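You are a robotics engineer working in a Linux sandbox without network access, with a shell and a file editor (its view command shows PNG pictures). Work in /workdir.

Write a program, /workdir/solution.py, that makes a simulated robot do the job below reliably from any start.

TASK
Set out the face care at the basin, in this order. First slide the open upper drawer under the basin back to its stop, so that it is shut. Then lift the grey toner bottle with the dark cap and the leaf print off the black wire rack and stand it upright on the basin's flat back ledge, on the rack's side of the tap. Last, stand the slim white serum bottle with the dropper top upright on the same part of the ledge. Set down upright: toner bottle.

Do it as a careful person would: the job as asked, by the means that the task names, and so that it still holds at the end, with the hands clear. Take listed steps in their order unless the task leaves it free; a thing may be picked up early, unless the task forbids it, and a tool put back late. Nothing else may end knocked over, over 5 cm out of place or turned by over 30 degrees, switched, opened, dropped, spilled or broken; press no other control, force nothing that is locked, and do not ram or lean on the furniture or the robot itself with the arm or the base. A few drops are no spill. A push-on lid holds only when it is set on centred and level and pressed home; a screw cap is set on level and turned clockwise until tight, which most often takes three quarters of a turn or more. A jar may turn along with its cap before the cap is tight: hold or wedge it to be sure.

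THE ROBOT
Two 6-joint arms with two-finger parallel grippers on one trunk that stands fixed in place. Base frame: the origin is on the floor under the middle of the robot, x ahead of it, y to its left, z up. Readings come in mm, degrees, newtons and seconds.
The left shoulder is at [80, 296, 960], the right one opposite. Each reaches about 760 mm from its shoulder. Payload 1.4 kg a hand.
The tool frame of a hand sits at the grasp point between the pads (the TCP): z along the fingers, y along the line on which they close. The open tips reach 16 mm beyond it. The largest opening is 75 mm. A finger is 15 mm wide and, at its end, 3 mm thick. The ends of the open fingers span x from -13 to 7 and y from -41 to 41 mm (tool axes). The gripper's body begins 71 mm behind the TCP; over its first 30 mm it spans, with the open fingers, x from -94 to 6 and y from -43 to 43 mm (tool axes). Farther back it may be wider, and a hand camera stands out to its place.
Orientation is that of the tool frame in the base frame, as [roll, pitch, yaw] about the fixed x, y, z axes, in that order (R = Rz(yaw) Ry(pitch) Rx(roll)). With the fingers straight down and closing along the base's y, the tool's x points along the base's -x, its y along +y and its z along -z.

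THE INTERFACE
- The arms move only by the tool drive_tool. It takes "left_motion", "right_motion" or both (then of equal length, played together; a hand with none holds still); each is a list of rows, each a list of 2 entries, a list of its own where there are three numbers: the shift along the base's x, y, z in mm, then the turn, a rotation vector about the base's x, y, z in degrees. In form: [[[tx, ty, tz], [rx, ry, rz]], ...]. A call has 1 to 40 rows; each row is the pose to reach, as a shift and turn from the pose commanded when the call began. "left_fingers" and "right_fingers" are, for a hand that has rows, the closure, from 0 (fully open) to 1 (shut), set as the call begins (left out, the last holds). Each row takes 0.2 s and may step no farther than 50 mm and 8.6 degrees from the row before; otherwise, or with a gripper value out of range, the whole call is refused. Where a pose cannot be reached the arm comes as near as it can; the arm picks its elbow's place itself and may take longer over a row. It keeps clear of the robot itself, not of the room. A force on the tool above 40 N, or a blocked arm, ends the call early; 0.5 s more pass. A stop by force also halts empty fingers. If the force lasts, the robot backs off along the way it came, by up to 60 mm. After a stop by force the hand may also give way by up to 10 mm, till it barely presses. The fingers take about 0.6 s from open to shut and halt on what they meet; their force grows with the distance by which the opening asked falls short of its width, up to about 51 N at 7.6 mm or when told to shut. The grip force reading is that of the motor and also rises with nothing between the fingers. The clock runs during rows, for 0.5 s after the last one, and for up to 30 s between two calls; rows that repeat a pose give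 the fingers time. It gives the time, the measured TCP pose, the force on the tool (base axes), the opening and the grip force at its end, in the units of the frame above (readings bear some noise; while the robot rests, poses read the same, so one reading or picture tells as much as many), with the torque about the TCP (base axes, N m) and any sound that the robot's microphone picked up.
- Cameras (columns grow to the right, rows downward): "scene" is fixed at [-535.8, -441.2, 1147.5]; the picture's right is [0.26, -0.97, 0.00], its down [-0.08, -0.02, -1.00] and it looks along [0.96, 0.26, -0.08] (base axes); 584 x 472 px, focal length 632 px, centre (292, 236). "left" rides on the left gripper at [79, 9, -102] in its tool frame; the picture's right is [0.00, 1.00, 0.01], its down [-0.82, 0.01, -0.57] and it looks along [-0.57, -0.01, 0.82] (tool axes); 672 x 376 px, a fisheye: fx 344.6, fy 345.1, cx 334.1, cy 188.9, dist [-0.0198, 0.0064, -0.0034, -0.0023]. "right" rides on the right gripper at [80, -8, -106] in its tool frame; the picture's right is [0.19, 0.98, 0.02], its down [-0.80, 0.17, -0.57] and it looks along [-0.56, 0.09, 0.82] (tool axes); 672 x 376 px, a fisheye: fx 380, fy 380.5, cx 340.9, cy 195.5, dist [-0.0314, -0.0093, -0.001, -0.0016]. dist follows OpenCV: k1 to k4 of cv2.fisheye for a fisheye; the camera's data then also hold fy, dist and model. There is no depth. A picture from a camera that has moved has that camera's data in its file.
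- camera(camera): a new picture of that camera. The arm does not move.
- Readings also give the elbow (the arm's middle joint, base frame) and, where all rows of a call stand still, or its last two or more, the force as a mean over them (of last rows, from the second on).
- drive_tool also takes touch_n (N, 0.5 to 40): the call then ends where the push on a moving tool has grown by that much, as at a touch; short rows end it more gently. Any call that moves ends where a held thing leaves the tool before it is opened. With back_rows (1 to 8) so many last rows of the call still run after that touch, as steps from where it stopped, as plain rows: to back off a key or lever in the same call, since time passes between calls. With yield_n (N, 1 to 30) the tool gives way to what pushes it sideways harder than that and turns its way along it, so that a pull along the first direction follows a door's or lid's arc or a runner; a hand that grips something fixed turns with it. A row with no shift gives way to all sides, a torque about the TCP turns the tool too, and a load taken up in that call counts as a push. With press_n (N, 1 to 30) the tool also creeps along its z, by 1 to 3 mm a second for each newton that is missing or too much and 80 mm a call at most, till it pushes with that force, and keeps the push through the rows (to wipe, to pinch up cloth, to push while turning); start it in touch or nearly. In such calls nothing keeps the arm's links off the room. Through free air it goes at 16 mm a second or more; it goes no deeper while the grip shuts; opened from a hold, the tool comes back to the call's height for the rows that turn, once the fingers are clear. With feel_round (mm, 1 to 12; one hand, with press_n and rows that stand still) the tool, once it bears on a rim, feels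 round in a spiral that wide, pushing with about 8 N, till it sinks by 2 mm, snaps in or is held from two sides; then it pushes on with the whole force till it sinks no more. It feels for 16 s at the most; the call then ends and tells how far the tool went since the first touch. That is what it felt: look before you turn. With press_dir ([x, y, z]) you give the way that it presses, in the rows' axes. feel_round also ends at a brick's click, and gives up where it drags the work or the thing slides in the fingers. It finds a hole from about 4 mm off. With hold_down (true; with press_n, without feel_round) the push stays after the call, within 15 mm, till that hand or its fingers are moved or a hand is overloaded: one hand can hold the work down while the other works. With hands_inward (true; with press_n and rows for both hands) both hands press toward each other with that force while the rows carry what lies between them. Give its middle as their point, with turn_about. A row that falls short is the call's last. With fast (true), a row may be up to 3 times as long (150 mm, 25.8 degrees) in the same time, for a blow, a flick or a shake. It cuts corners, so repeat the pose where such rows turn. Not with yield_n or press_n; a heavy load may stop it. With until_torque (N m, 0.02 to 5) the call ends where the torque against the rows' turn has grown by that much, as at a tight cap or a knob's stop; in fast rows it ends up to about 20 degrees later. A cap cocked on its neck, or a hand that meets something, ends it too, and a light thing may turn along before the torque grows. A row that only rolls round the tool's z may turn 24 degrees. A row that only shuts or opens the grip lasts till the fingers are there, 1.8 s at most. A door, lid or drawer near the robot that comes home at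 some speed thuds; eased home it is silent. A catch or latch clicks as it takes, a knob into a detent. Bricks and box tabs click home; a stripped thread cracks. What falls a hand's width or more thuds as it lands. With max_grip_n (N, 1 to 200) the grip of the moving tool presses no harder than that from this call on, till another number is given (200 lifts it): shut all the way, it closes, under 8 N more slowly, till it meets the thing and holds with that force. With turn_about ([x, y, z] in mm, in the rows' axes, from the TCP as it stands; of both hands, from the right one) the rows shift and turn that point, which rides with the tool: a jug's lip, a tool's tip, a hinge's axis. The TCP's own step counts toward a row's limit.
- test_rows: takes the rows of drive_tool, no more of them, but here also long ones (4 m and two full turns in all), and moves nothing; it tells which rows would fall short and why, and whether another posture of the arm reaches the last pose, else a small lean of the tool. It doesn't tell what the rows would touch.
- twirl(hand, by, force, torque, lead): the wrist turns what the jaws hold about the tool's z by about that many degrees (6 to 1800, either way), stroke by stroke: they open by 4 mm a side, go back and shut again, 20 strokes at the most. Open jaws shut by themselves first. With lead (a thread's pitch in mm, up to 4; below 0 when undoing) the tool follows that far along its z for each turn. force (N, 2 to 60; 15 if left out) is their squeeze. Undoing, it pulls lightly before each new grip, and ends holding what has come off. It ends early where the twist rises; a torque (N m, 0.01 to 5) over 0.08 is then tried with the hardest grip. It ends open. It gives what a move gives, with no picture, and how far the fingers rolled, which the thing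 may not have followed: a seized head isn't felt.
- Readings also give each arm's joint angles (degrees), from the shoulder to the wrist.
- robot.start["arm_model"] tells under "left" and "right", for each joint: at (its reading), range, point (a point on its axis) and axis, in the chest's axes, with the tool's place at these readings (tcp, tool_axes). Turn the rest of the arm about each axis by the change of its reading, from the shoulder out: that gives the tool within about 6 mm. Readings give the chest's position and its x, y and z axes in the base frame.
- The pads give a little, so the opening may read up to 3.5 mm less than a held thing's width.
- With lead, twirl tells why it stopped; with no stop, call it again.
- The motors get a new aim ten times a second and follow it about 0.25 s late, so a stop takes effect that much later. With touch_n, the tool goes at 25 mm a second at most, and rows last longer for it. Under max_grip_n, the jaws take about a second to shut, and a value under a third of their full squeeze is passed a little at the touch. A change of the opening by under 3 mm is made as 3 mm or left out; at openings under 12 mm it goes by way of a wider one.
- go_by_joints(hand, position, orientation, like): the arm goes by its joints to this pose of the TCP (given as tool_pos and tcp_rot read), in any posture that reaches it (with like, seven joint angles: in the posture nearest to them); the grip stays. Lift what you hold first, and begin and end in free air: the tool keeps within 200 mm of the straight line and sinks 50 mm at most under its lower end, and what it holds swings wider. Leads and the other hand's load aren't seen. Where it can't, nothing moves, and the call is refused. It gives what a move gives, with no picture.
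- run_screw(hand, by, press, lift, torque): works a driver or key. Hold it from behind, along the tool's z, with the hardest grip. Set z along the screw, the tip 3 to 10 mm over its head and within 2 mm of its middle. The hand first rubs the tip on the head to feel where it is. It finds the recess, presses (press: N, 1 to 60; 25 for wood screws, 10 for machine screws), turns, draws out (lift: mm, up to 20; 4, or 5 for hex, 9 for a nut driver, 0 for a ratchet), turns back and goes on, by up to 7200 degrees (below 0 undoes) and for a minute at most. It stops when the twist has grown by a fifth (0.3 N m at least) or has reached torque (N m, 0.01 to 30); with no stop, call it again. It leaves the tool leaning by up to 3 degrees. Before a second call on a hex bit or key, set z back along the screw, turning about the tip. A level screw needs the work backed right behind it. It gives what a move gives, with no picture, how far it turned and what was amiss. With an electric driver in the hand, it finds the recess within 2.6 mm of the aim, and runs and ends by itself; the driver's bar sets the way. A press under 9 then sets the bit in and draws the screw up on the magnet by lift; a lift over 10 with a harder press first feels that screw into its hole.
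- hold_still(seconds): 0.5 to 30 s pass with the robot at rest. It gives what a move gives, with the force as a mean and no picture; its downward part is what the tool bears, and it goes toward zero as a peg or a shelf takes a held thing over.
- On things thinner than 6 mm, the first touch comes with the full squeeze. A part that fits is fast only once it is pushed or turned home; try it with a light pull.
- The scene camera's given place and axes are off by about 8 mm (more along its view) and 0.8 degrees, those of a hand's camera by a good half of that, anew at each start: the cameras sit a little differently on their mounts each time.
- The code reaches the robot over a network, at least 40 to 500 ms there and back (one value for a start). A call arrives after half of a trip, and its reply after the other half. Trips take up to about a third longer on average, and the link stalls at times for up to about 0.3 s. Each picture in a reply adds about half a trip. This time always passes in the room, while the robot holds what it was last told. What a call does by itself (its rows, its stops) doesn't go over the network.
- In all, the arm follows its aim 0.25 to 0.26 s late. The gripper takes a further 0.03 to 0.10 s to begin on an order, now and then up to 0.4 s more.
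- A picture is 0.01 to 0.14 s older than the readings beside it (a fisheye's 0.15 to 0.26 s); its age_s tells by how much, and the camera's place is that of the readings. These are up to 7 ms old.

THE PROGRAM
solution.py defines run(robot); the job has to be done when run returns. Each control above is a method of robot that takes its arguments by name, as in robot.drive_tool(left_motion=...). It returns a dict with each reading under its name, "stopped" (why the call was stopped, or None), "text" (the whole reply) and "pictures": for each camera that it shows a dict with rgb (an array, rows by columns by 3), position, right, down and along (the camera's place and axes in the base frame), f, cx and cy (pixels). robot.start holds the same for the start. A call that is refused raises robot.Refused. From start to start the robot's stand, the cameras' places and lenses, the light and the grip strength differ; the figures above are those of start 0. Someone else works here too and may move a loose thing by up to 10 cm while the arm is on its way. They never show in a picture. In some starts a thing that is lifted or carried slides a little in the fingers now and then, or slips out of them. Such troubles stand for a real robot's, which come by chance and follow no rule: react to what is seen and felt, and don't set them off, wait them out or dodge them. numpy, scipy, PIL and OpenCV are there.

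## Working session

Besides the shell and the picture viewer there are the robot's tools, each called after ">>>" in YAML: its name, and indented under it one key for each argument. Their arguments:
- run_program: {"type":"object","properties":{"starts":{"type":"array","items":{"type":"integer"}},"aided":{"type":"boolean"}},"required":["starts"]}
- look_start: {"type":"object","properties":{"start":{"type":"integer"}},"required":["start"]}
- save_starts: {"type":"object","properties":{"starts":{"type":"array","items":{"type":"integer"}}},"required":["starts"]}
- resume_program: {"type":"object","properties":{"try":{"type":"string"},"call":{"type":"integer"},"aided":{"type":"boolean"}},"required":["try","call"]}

Start 0 reads:
time: 0.0
left_tool_pos: [298.3, 243.8, 771.8]
left_tcp_rot: [179.6, -0.1, 179.6]
left_force: [-0.9, -0.1, -0.2]
left_moment: [0.0, 0.02, -0.01]
left_finger_gap: 75.1
left_finger_force: 0.1
left_joint angles: [11.5, 23.1, 0.0, 129.8, 27.2, 90.4, 11.1]
left_elbow: [180.9, 274.9, 1202.9]
right_tool_pos: [393.9, -299.2, 884.9]
right_tcp_rot: [179.6, -0.7, -179.8]
right_force: [-0.1, 0.4, -0.1]
right_moment: [0.01, -0.01, 0.0]
right_finger_gap: 75.1
right_finger_force: 0.1
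right_joint angles: [0.0, 26.7, 0.0, 93.4, 60.5, 89.6, -0.3]
right_elbow: [199.1, -299.9, 1196.0]
chest position: [-0.1, 0.0, 960.0]
chest axes: [[1.0, 0.0, 0.0], [0.0, 1.0, 0.0], [0.0, 0.0, 1.0]]
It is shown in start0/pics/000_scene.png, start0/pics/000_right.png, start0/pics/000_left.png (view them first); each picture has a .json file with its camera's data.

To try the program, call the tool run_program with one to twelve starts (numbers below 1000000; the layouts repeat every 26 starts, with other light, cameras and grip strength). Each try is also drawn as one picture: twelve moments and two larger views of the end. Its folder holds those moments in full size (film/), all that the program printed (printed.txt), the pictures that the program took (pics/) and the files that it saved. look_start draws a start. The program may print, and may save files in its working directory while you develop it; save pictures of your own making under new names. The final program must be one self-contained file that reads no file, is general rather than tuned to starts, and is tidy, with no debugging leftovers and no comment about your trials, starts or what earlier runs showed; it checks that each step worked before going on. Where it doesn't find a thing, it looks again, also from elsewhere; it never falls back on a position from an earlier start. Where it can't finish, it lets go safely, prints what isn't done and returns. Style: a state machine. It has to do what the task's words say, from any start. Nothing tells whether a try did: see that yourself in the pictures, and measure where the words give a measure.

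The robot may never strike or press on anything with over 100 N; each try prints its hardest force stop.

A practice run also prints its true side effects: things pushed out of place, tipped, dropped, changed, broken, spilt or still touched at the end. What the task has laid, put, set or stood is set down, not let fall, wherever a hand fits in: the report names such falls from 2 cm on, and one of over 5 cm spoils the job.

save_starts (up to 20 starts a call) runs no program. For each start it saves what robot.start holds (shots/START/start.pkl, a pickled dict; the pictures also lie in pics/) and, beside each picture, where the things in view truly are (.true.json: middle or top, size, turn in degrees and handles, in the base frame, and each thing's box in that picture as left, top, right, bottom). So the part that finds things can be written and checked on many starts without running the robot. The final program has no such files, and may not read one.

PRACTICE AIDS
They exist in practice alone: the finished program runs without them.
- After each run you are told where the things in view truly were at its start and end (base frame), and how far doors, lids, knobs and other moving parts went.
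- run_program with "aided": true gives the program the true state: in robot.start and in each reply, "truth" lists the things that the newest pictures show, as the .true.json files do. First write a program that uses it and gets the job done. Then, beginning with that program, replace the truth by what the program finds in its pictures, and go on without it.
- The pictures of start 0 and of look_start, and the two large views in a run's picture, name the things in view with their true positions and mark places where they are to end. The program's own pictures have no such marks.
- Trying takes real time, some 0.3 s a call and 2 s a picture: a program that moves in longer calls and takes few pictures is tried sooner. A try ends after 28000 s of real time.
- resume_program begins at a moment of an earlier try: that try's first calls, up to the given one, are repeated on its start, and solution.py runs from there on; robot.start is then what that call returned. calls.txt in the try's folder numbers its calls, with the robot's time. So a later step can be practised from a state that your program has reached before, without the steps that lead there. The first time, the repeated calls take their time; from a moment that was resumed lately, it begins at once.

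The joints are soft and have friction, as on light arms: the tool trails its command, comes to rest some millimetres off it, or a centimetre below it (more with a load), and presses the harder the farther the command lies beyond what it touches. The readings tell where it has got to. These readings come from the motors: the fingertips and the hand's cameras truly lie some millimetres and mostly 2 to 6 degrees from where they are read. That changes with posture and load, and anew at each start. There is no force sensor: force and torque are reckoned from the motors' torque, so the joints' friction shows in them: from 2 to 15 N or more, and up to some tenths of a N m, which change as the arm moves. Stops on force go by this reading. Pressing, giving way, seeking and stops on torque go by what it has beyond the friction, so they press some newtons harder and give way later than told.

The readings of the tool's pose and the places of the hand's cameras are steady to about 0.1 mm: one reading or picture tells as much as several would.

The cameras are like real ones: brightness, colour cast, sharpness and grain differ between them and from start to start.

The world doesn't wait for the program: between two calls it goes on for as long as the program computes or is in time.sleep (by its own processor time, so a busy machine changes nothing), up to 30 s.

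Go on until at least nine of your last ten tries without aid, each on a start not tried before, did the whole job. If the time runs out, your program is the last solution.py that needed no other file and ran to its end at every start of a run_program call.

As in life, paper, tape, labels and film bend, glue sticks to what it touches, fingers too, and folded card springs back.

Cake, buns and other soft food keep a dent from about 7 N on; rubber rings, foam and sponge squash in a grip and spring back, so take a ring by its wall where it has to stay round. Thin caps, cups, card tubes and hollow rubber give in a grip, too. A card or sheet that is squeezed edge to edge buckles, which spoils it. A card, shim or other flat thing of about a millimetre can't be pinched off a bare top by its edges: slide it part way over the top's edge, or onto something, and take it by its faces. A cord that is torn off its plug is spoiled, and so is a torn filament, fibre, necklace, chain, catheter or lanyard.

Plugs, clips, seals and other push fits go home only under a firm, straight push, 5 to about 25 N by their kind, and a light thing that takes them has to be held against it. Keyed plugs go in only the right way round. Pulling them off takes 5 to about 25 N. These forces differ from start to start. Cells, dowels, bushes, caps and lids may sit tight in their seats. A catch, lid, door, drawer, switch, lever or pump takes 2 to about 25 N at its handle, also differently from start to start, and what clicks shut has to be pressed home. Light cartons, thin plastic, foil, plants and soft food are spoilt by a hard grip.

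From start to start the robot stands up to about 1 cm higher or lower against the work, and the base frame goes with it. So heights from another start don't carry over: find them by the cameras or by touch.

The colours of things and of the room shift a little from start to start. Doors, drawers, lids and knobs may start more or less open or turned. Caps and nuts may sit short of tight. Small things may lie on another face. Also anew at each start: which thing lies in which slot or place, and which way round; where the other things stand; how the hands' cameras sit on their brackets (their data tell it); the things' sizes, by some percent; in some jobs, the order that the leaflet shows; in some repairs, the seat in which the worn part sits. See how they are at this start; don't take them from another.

```bash
cd /workdir; ls -laR . | head -50; for f in start0/pics/*.json; do echo $f; cat $f; echo; done
```

```text
.:
total 16
drwxr-xr-x  4 agent agent 4096 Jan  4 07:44 .
drwxr-xr-x 22 root  root  4096 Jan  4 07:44 ..
drwxr-xr-x  2 agent agent 4096 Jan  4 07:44 pics
drwxr-xr-x  3 agent agent 4096 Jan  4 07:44 start0

./pics:
total 8
drwxr-xr-x 2 agent agent 4096 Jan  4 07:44 .
drwxr-xr-x 4 agent agent 4096 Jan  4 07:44 ..

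./start0:
total 12
drwxr-xr-x 3 agent agent 4096 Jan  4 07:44 .
drwxr-xr-x 4 agent agent 4096 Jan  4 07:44 ..
drwxr-xr-x 2 agent agent 4096 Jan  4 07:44 pics

./start0/pics:
total 1040
drwxr-xr-x 2 agent agent   4096 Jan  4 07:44 .
drwxr-xr-x 3 agent agent   4096 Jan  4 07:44 ..
-rw-r--r-- 1 agent agent    271 Jan  1  1970 000_left.json
-rw-r--r-- 1 agent agent 265021 Jan  1  1970 000_left.png
-rw-r--r-- 1 agent agent    275 Jan  1  1970 000_right.json
-rw-r--r-- 1 agent agent 349563 Jan  1  1970 000_right.png
-rw-r--r-- 1 agent agent    197 Jan  1  1970 000_scene.json
-rw-r--r-- 1 agent agent 422598 Jan  1  1970 000_scene.png
start0/pics/000_left.json
{"position": [219.5, 252.2, 873.6], "right": [0.0061, 1.0, -0.0059], "down": [0.8205, -0.0016, 0.5717], "along": [0.5717, -0.0082, -0.8205], "f": 344.6, "cx": 334.1, "cy": 188.9, "fy": 345.1, "dist": [-0.0198, 0.0064, -0.0034, -0.0023], "model": "fisheye", "age_s": 0.18}
start0/pics/000_right.json
{"position": [314.7, -308.8, 991.1], "right": [-0.1988, 0.9799, -0.0139], "down": [0.8085, 0.1719, 0.5629], "along": [0.5541, 0.1008, -0.8264], "f": 380.0, "cx": 340.9, "cy": 195.5, "fy": 380.5, "dist": [-0.0314, -0.0093, -0.001, -0.0016], "model": "fisheye", "age_s": 0.194}
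start0/pics/000_scene.json
{"position": [-535.8, -441.2, 1147.5], "right": [0.2597, -0.9657, 0.0], "down": [-0.0782, -0.021, -0.9967], "along": [0.9625, 0.2589, -0.0809], "f": 632.5, "cx": 292.0, "cy": 236.0, "age_s": 0.041}
```

View /workdir/start0/pics/000_scene.png

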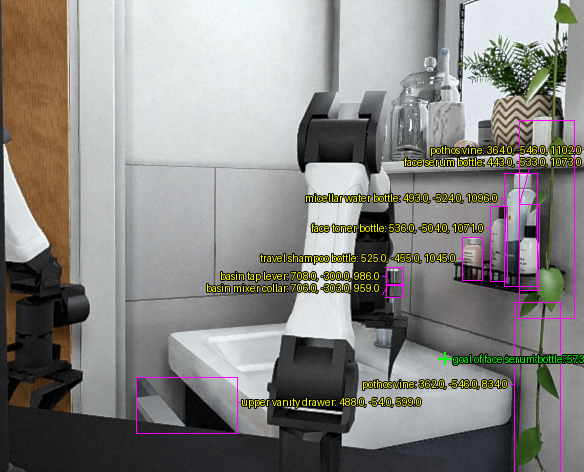

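View /workdir/start0/pics/000_right.png

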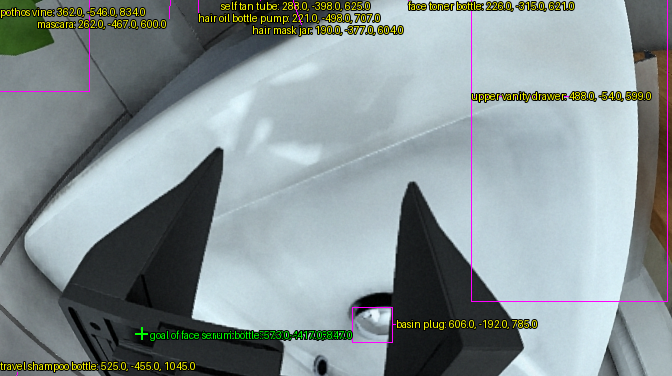

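View /workdir/start0/pics/000_left.png

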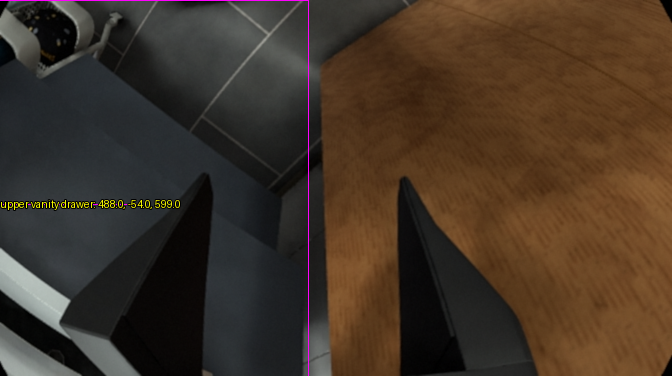

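>>> save_starts:
  starts: [0,1,2,3,4,5,6,7,8,9,10,11,12]

```text
shots/0: start.pkl, pics/000_scene.true.json, pics/000_right.true.json, pics/000_left.true.json
shots/1: start.pkl, pics/000_scene.true.json, pics/000_right.true.json, pics/000_left.true.json
shots/2: start.pkl, pics/000_scene.true.json, pics/000_right.true.json, pics/000_left.true.json
shots/3: start.pkl, pics/000_scene.true.json, pics/000_right.true.json, pics/000_left.true.json
shots/4: start.pkl, pics/000_scene.true.json, pics/000_right.true.json, pics/000_left.true.json
shots/5: start.pkl, pics/000_scene.true.json, pics/000_right.true.json, pics/000_left.true.json
shots/6: start.pkl, pics/000_scene.true.json, pics/000_right.true.json, pics/000_left.true.json
shots/7: start.pkl, pics/000_scene.true.json, pics/000_right.true.json, pics/000_left.true.json
shots/8: start.pkl, pics/000_scene.true.json, pics/000_right.true.json, pics/000_left.true.json
shots/9: start.pkl, pics/000_scene.true.json, pics/000_right.true.json, pics/000_left.true.json
shots/10: start.pkl, pics/000_scene.true.json, pics/000_right.true.json, pics/000_left.true.json
shots/11: start.pkl, pics/000_scene.true.json, pics/000_right.true.json, pics/000_left.true.json
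shots/12: start.pkl, pics/000_scene.true.json, pics/000_right.true.json, pics/000_left.true.json
```

>>> look_start:
  start: 1

```text
time: 0.0
left_tool_pos: [393.9, 297.6, 888.2]
left_tcp_rot: [-179.7, -0.7, 179.5]
left_force: [-1.0, -1.7, -1.0]
left_moment: [0.03, 0.0, -0.01]
left_finger_gap: 75.0
left_finger_force: 0.0
left_joint angles: [0.3, 26.5, 0.0, 92.9, 61.2, 89.7, -0.2]
left_elbow: [198.0, 299.1, 1196.0]
right_tool_pos: [188.4, -626.8, 882.6]
right_tcp_rot: [-179.9, -0.5, 179.9]
right_force: [0.0, 0.5, 0.5]
right_moment: [0.0, 0.03, 0.0]
right_finger_gap: 75.0
right_finger_force: 0.0
right_joint angles: [-62.0, 24.6, 0.0, 97.1, 58.4, 90.5, -61.8]
right_elbow: [121.0, -414.8, 1199.8]
chest position: [0.0, 0.1, 959.9]
chest axes: [[1.0, 0.0, 0.0], [0.0, 1.0, 0.0], [0.0, 0.0, 1.0]]
pictures: runs/002_start1/pics/000_scene.png, runs/002_start1/pics/000_right.png, runs/002_start1/pics/000_left.png
```

>>> save_starts:
  starts: [13,14,15,16,17,18,19,20,21,22,23,24,25,26,27,52,53]

```text
shots/13: start.pkl, pics/000_scene.true.json, pics/000_right.true.json, pics/000_left.true.json
shots/14: start.pkl, pics/000_scene.true.json, pics/000_right.true.json, pics/000_left.true.json
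shots/15: start.pkl, pics/000_scene.true.json, pics/000_right.true.json, pics/000_left.true.json
shots/16: start.pkl, pics/000_scene.true.json, pics/000_right.true.json, pics/000_left.true.json
shots/17: start.pkl, pics/000_scene.true.json, pics/000_right.true.json, pics/000_left.true.json
shots/18: start.pkl, pics/000_scene.true.json, pics/000_right.true.json, pics/000_left.true.json
shots/19: start.pkl, pics/000_scene.true.json, pics/000_right.true.json, pics/000_left.true.json
shots/20: start.pkl, pics/000_scene.true.json, pics/000_right.true.json, pics/000_left.true.json
shots/21: start.pkl, pics/000_scene.true.json, pics/000_right.true.json, pics/000_left.true.json
shots/22: start.pkl, pics/000_scene.true.json, pics/000_right.true.json, pics/000_left.true.json
shots/23: start.pkl, pics/000_scene.true.json, pics/000_right.true.json, pics/000_left.true.json
shots/24: start.pkl, pics/000_scene.true.json, pics/000_right.true.json, pics/000_left.true.json
shots/25: start.pkl, pics/000_scene.true.json, pics/000_right.true.json, pics/000_left.true.json
shots/26: start.pkl, pics/000_scene.true.json, pics/000_right.true.json, pics/000_left.true.json
shots/27: start.pkl, pics/000_scene.true.json, pics/000_right.true.json, pics/000_left.true.json
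shots/52: start.pkl, pics/000_scene.true.json, pics/000_right.true.json, pics/000_left.true.json
shots/53: start.pkl, pics/000_scene.true.json, pics/000_right.true.json, pics/000_left.true.json
```

```bash
cd /workdir; for f in shots/0/pics/*.true.json; do echo $f; python3 -c "
import json,sys
d=json.load(open('$f'))
if isinstance(d,dict):
    for k,v in d.items(): 
        if isinstance(v,list):
            print(k)
            for t in v: print('  ',t)
        else: print(k,v)
else:
    for t in d: print(t)
"; done; python3 -c "
import pickle
d=pickle.load(open('shots/0/start.pkl','rb'))
for k,v in d.items():
    if k!='pictures': print(k,':',v)
print({k:(list(v.keys())) for k,v in d['pictures'].items()})
"; nproc; free -g; pip list 2>/dev/null
```

```text
shots/0/pics/000_left.true.json
time_s 0.0
things
   {'name': 'upper vanity drawer', 'centre': [488.0, -54.0, 599.0], 'handles': [[362.0, 14.0, 754.0]], 'moves': 'slides', 'axis': [-0.66, 0.75, 0.0], 'now': 80.0, 'shut_open': [0.0, 290.0], 'box': [-35, 0, 308, 414]}
   {'name': 'face toner bottle', 'centre': [536.0, -504.0, 1071.0], 'size': [41.0, 41.0, 119.0], 'yaw': -159.0, 'tilt': 0, 'foot_top_z': [1011.0, 1130.0]}
   {'name': 'basin ledge', 'top': [573.0, -417.0, 847.0], 'size': [160.0, 90.0], 'yaw': -139.0}
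   {'name': 'face serum bottle', 'centre': [443.0, -533.0, 1073.0], 'size': [25.0, 25.0, 125.0], 'yaw': -152.0, 'tilt': 0, 'foot_top_z': [1011.0, 1136.0]}
   {'name': 'pothos vine', 'centre': [362.0, -546.0, 834.0], 'moves': 'turns', 'axis': [0.66, -0.75, 0.0], 'pivot': [366.0, -549.0, 1027.0], 'now': 0.0, 'shut_open': [-25.0, 25.0]}
   {'name': 'travel shampoo bottle', 'centre': [525.0, -455.0, 1045.0], 'size': [30.0, 30.0, 68.0], 'yaw': -129.0, 'tilt': 0, 'foot_top_z': [1011.0, 1079.0]}
   {'name': 'basin plug', 'centre': [606.0, -192.0, 785.0], 'moves': 'slides', 'axis': [0.0, 0.0, -1.0], 'now': -0.0, 'shut_open': [0.0, 18.0]}
   {'name': 'self tan tube', 'centre': [288.0, -398.0, 625.0], 'size': [65.0, 40.0, 157.0], 'yaw': -164.0, 'tilt': 0, 'foot_top_z': [546.0, 703.0]}
   {'name': 'hair oil bottle pump', 'centre': [221.0, -498.0, 707.0], 'moves': 'slides', 'axis': [0.0, 0.0, -1.0], 'now': -0.0, 'shut_open': [0.0, 14.0]}
   {'name': 'micellar water bottle', 'centre': [493.0, -524.0, 1096.0], 'size': [43.0, 43.0, 170.0], 'yaw': -159.0, 'tilt': 0, 'foot_top_z': [1011.0, 1181.0]}
   {'name': 'basin mixer collar', 'centre': [706.0, -303.0, 959.0], 'handles': [[706.0, -303.0, 959.0]], 'moves': 'turns', 'axis': [0.0, 0.0, -1.0], 'pivot': [706.0, -303.0, 947.0], 'now': 90.0, 'shut_open': [0.0, 90.0]}
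   {'name': 'face toner bottle', 'centre': [226.0, -315.0, 621.0], 'size': [51.0, 51.0, 150.0], 'yaw': -169.0, 'tilt': 0, 'foot_top_z': [546.0, 696.0]}
   {'name': 'pothos vine', 'centre': [364.0, -546.0, 1102.0], 'moves': 'turns', 'axis': [0.66, -0.75, 0.0], 'pivot': [367.0, -548.0, 1247.0], 'now': 0.0, 'shut_open': [-25.0, 25.0]}
   {'name': 'basin tap lever', 'centre': [708.0, -300.0, 986.0], 'handles': [[729.0, -262.0, 980.0]], 'moves': 'turns', 'axis': [0.88, -0.48, 0.0], 'pivot': [697.0, -320.0, 972.0], 'now': -0.0, 'shut_open': [0.0, 25.0]}
   {'name': 'hair mask jar', 'centre': [190.0, -377.0, 604.0], 'size': [69.0, 69.0, 117.0], 'yaw': -169.0, 'tilt': 0, 'foot_top_z': [546.0, 663.0]}
   {'name': 'mascara', 'centre': [262.0, -467.0, 600.0], 'size': [18.0, 18.0, 107.0], 'yaw': -139.0, 'tilt': 0, 'foot_top_z': [546.0, 653.0]}
shots/0/pics/000_right.true.json
time_s 0.0
things
   {'name': 'upper vanity drawer', 'centre': [488.0, -54.0, 599.0], 'handles': [[362.0, 14.0, 754.0]], 'moves': 'slides', 'axis': [-0.66, 0.75, 0.0], 'now': 80.0, 'shut_open': [0.0, 290.0], 'box': [471, -104, 667, 301]}
   {'name': 'face toner bottle', 'centre': [536.0, -504.0, 1071.0], 'size': [41.0, 41.0, 119.0], 'yaw': -159.0, 'tilt': 0, 'foot_top_z': [1011.0, 1130.0]}
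   {'name': 'basin ledge', 'top': [573.0, -417.0, 847.0], 'size': [160.0, 90.0], 'yaw': -139.0}
   {'name': 'face serum bottle', 'centre': [443.0, -533.0, 1073.0], 'size': [25.0, 25.0, 125.0], 'yaw': -152.0, 'tilt': 0, 'foot_top_z': [1011.0, 1136.0]}
   {'name': 'pothos vine', 'centre': [362.0, -546.0, 834.0], 'moves': 'turns', 'axis': [0.66, -0.75, 0.0], 'pivot': [366.0, -549.0, 1027.0], 'now': 0.0, 'shut_open': [-25.0, 25.0], 'box': [-53, -65, 89, 91]}
   {'name': 'travel shampoo bottle', 'centre': [525.0, -455.0, 1045.0], 'size': [30.0, 30.0, 68.0], 'yaw': -129.0, 'tilt': 0, 'foot_top_z': [1011.0, 1079.0], 'box': [0, 451, 34, 491]}
   {'name': 'basin plug', 'centre': [606.0, -192.0, 785.0], 'moves': 'slides', 'axis': [0.0, 0.0, -1.0], 'now': -0.0, 'shut_open': [0.0, 18.0], 'box': [352, 307, 392, 342]}
   {'name': 'self tan tube', 'centre': [288.0, -398.0, 625.0], 'size': [65.0, 40.0, 157.0], 'yaw': -164.0, 'tilt': 0, 'foot_top_z': [546.0, 703.0], 'box': [221, -133, 300, -49]}
   {'name': 'hair oil bottle pump', 'centre': [221.0, -498.0, 707.0], 'moves': 'slides', 'axis': [0.0, 0.0, -1.0], 'now': -0.0, 'shut_open': [0.0, 14.0], 'box': [115, -185, 194, -135]}
   {'name': 'micellar water bottle', 'centre': [493.0, -524.0, 1096.0], 'size': [43.0, 43.0, 170.0], 'yaw': -159.0, 'tilt': 0, 'foot_top_z': [1011.0, 1181.0]}
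   {'name': 'basin mixer collar', 'centre': [706.0, -303.0, 959.0], 'handles': [[706.0, -303.0, 959.0]], 'moves': 'turns', 'axis': [0.0, 0.0, -1.0], 'pivot': [706.0, -303.0, 947.0], 'now': 90.0, 'shut_open': [0.0, 90.0]}
   {'name': 'face toner bottle', 'centre': [226.0, -315.0, 621.0], 'size': [51.0, 51.0, 150.0], 'yaw': -169.0, 'tilt': 0, 'foot_top_z': [546.0, 696.0], 'box': [337, -153, 404, -88]}
   {'name': 'pothos vine', 'centre': [364.0, -546.0, 1102.0], 'moves': 'turns', 'axis': [0.66, -0.75, 0.0], 'pivot': [367.0, -548.0, 1247.0], 'now': 0.0, 'shut_open': [-25.0, 25.0]}
   {'name': 'basin tap lever', 'centre': [708.0, -300.0, 986.0], 'handles': [[729.0, -262.0, 980.0]], 'moves': 'turns', 'axis': [0.88, -0.48, 0.0], 'pivot': [697.0, -320.0, 972.0], 'now': -0.0, 'shut_open': [0.0, 25.0]}
   {'name': 'hair mask jar', 'centre': [190.0, -377.0, 604.0], 'size': [69.0, 69.0, 117.0], 'yaw': -169.0, 'tilt': 0, 'foot_top_z': [546.0, 663.0], 'box': [252, -201, 351, -116]}
   {'name': 'mascara', 'centre': [262.0, -467.0, 600.0], 'size': [18.0, 18.0, 107.0], 'yaw': -139.0, 'tilt': 0, 'foot_top_z': [546.0, 653.0], 'box': [173, -132, 240, -86]}
shots/0/pics/000_scene.true.json
time_s 0.0
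things
   {'name': 'upper vanity drawer', 'centre': [488.0, -54.0, 599.0], 'handles': [[362.0, 14.0, 754.0]], 'moves': 'slides', 'axis': [-0.66, 0.75, 0.0], 'now': 80.0, 'shut_open': [0.0, 290.0], 'box': [136, 377, 237, 433]}
   {'name': 'face toner bottle', 'centre': [536.0, -504.0, 1071.0], 'size': [41.0, 41.0, 119.0], 'yaw': -159.0, 'tilt': 0, 'foot_top_z': [1011.0, 1130.0], 'box': [490, 206, 507, 281]}
   {'name': 'basin ledge', 'top': [573.0, -417.0, 847.0], 'size': [160.0, 90.0], 'yaw': -139.0}
   {'name': 'face serum bottle', 'centre': [443.0, -533.0, 1073.0], 'size': [25.0, 25.0, 125.0], 'yaw': -152.0, 'tilt': 0, 'foot_top_z': [1011.0, 1136.0], 'box': [519, 204, 539, 290]}
   {'name': 'pothos vine', 'centre': [362.0, -546.0, 834.0], 'moves': 'turns', 'axis': [0.66, -0.75, 0.0], 'pivot': [366.0, -549.0, 1027.0], 'now': 0.0, 'shut_open': [-25.0, 25.0], 'box': [514, 302, 560, 472]}
   {'name': 'travel shampoo bottle', 'centre': [525.0, -455.0, 1045.0], 'size': [30.0, 30.0, 68.0], 'yaw': -129.0, 'tilt': 0, 'foot_top_z': [1011.0, 1079.0], 'box': [462, 237, 482, 280]}
   {'name': 'basin plug', 'centre': [606.0, -192.0, 785.0], 'moves': 'slides', 'axis': [0.0, 0.0, -1.0], 'now': -0.0, 'shut_open': [0.0, 18.0]}
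   {'name': 'self tan tube', 'centre': [288.0, -398.0, 625.0], 'size': [65.0, 40.0, 157.0], 'yaw': -164.0, 'tilt': 0, 'foot_top_z': [546.0, 703.0]}
   {'name': 'hair oil bottle pump', 'centre': [221.0, -498.0, 707.0], 'moves': 'slides', 'axis': [0.0, 0.0, -1.0], 'now': -0.0, 'shut_open': [0.0, 14.0]}
   {'name': 'micellar water bottle', 'centre': [493.0, -524.0, 1096.0], 'size': [43.0, 43.0, 170.0], 'yaw': -159.0, 'tilt': 0, 'foot_top_z': [1011.0, 1181.0], 'box': [504, 173, 537, 286]}
   {'name': 'basin mixer collar', 'centre': [706.0, -303.0, 959.0], 'handles': [[706.0, -303.0, 959.0]], 'moves': 'turns', 'axis': [0.0, 0.0, -1.0], 'pivot': [706.0, -303.0, 947.0], 'now': 90.0, 'shut_open': [0.0, 90.0], 'box': [386, 284, 402, 297]}
   {'name': 'face toner bottle', 'centre': [226.0, -315.0, 621.0], 'size': [51.0, 51.0, 150.0], 'yaw': -169.0, 'tilt': 0, 'foot_top_z': [546.0, 696.0]}
   {'name': 'pothos vine', 'centre': [364.0, -546.0, 1102.0], 'moves': 'turns', 'axis': [0.66, -0.75, 0.0], 'pivot': [367.0, -548.0, 1247.0], 'now': 0.0, 'shut_open': [-25.0, 25.0], 'box': [519, 120, 574, 318]}
   {'name': 'basin tap lever', 'centre': [708.0, -300.0, 986.0], 'handles': [[729.0, -262.0, 980.0]], 'moves': 'turns', 'axis': [0.88, -0.48, 0.0], 'pivot': [697.0, -320.0, 972.0], 'now': -0.0, 'shut_open': [0.0, 25.0], 'box': [386, 267, 403, 285]}
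   {'name': 'hair mask jar', 'centre': [190.0, -377.0, 604.0], 'size': [69.0, 69.0, 117.0], 'yaw': -169.0, 'tilt': 0, 'foot_top_z': [546.0, 663.0]}
   {'name': 'mascara', 'centre': [262.0, -467.0, 600.0], 'size': [18.0, 18.0, 107.0], 'yaw': -139.0, 'tilt': 0, 'foot_top_z': [546.0, 653.0]}
stopped : None
text : time: 0.0
left_tool_pos: [298.3, 243.8, 771.8]
left_tcp_rot: [179.6, -0.1, 179.6]
left_force: [-0.9, -0.1, -0.2]
left_moment: [0.0, 0.02, -0.01]
left_finger_gap: 75.1
left_finger_force: 0.1
left_joint angles: [11.5, 23.1, 0.0, 129.8, 27.2, 90.4, 11.1]
left_elbow: [180.9, 274.9, 1202.9]
right_tool_pos: [393.9, -299.2, 884.9]
right_tcp_rot: [179.6, -0.7, -179.8]
right_force: [-0.1, 0.4, -0.1]
right_moment: [0.01, -0.01, 0.0]
right_finger_gap: 75.1
right_finger_force: 0.1
right_joint angles: [0.0, 26.7, 0.0, 93.4, 60.5, 89.6, -0.3]
right_elbow: [199.1, -299.9, 1196.0]
chest position: [-0.1, 0.0, 960.0]
chest axes: [[1.0, 0.0, 0.0], [0.0, 1.0, 0.0], [0.0, 0.0, 1.0]]
time : 0.0
left_tool_pos : [298.3, 243.8, 771.8]
left_tcp_rot : [179.6, -0.1, 179.6]
left_force : [-0.9, -0.1, -0.2]
left_moment : [0.0, 0.02, -0.01]
left_finger_gap : 75.1
left_finger_force : 0.1
left_joint angles : [11.5, 23.1, 0.0, 129.8, 27.2, 90.4, 11.1]
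left_elbow : [180.9, 274.9, 1202.9]
right_tool_pos : [393.9, -299.2, 884.9]
right_tcp_rot : [179.6, -0.7, -179.8]
right_force : [-0.1, 0.4, -0.1]
right_moment : [0.01, -0.01, 0.0]
right_finger_gap : 75.1
right_finger_force : 0.1
right_joint angles : [0.0, 26.7, 0.0, 93.4, 60.5, 89.6, -0.3]
right_elbow : [199.1, -299.9, 1196.0]
chest position : [-0.1, 0.0, 960.0]
chest axes : [[1.0, 0.0, 0.0], [0.0, 1.0, 0.0], [0.0, 0.0, 1.0]]
arm_model : {'left': {'at': [11.5, 23.08, 0.0, 129.84, 27.22, 90.35, 11.06], 'range': [[-148.0, 173.0], [-88.0, 118.0], [0.0, 0.0], [2.0, 175.0], [-88.0, 88.0], [2.0, 178.0], [-118.0, 118.0]], 'point': [[60.0, 300.0, -40.9], [79.6, 296.0, 0.0], [79.6, 296.0, 0.0], [181.0, 275.4, 242.9], [342.6, 242.5, 52.1], [381.2, 234.6, -22.0], [342.4, 242.7, -57.2]], 'axis': [[0.0, 0.0, -1.0], [0.1994, 0.9799, 0.0], [0.0, 0.0, 0.0], [0.1994, 0.9799, 0.0], [0.1994, 0.9799, 0.0], [0.9799, -0.1994, -0.0023], [0.0011, -0.0065, 1.0]], 'slides': [False, False, False, False, False, False, False], 'tcp': [298.3, 243.9, -188.2], 'tool_axes': [[-1.0, 0.0077, 0.0011], [0.0077, 1.0, 0.0065], [-0.0011, 0.0065, -1.0]]}, 'right': {'at': [-0.03, 26.73, 0.0, 93.41, 60.54, 89.61, -0.27], 'range': [[-148.0, 173.0], [-88.0, 118.0], [0.0, 0.0], [2.0, 175.0], [-88.0, 88.0], [2.0, 178.0], [-118.0, 118.0]], 'point': [[60.0, -300.0, -40.9], [80.0, -300.0, 0.0], [80.0, -300.0, 0.0], [198.7, -300.0, 235.8], [440.8, -300.1, 164.7], [479.4, -300.2, 90.2], [439.5, -299.9, 55.4]], 'axis': [[0.0, 0.0, 1.0], [0.0005, 1.0, 0.0], [0.0, 0.0, 0.0], [0.0005, 1.0, 0.0], [0.0005, 1.0, 0.0], [-0.9999, 0.0005, 0.0119], [-0.0118, 0.0067, -0.9999]], 'slides': [False, False, False, False, False, False, False], 'tcp': [393.9, -299.2, -75.1], 'tool_axes': [[-0.9999, -0.0042, 0.0118], [-0.0041, 1.0, 0.0068],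 [-0.0118, 0.0067, -0.9999]]}}
{'scene': ['position', 'right', 'down', 'along', 'f', 'cx', 'cy', 'age_s', 'rgb'], 'right': ['position', 'right', 'down', 'along', 'f', 'cx', 'cy', 'fy', 'dist', 'model', 'age_s', 'rgb'], 'left': ['position', 'right', 'down', 'along', 'f', 'cx', 'cy', 'fy', 'dist', 'model', 'age_s', 'rgb']}
2
               total        used        free      shared  buff/cache   available
Mem:               3           0           3           0           0           3
Swap:              0           0           0
```

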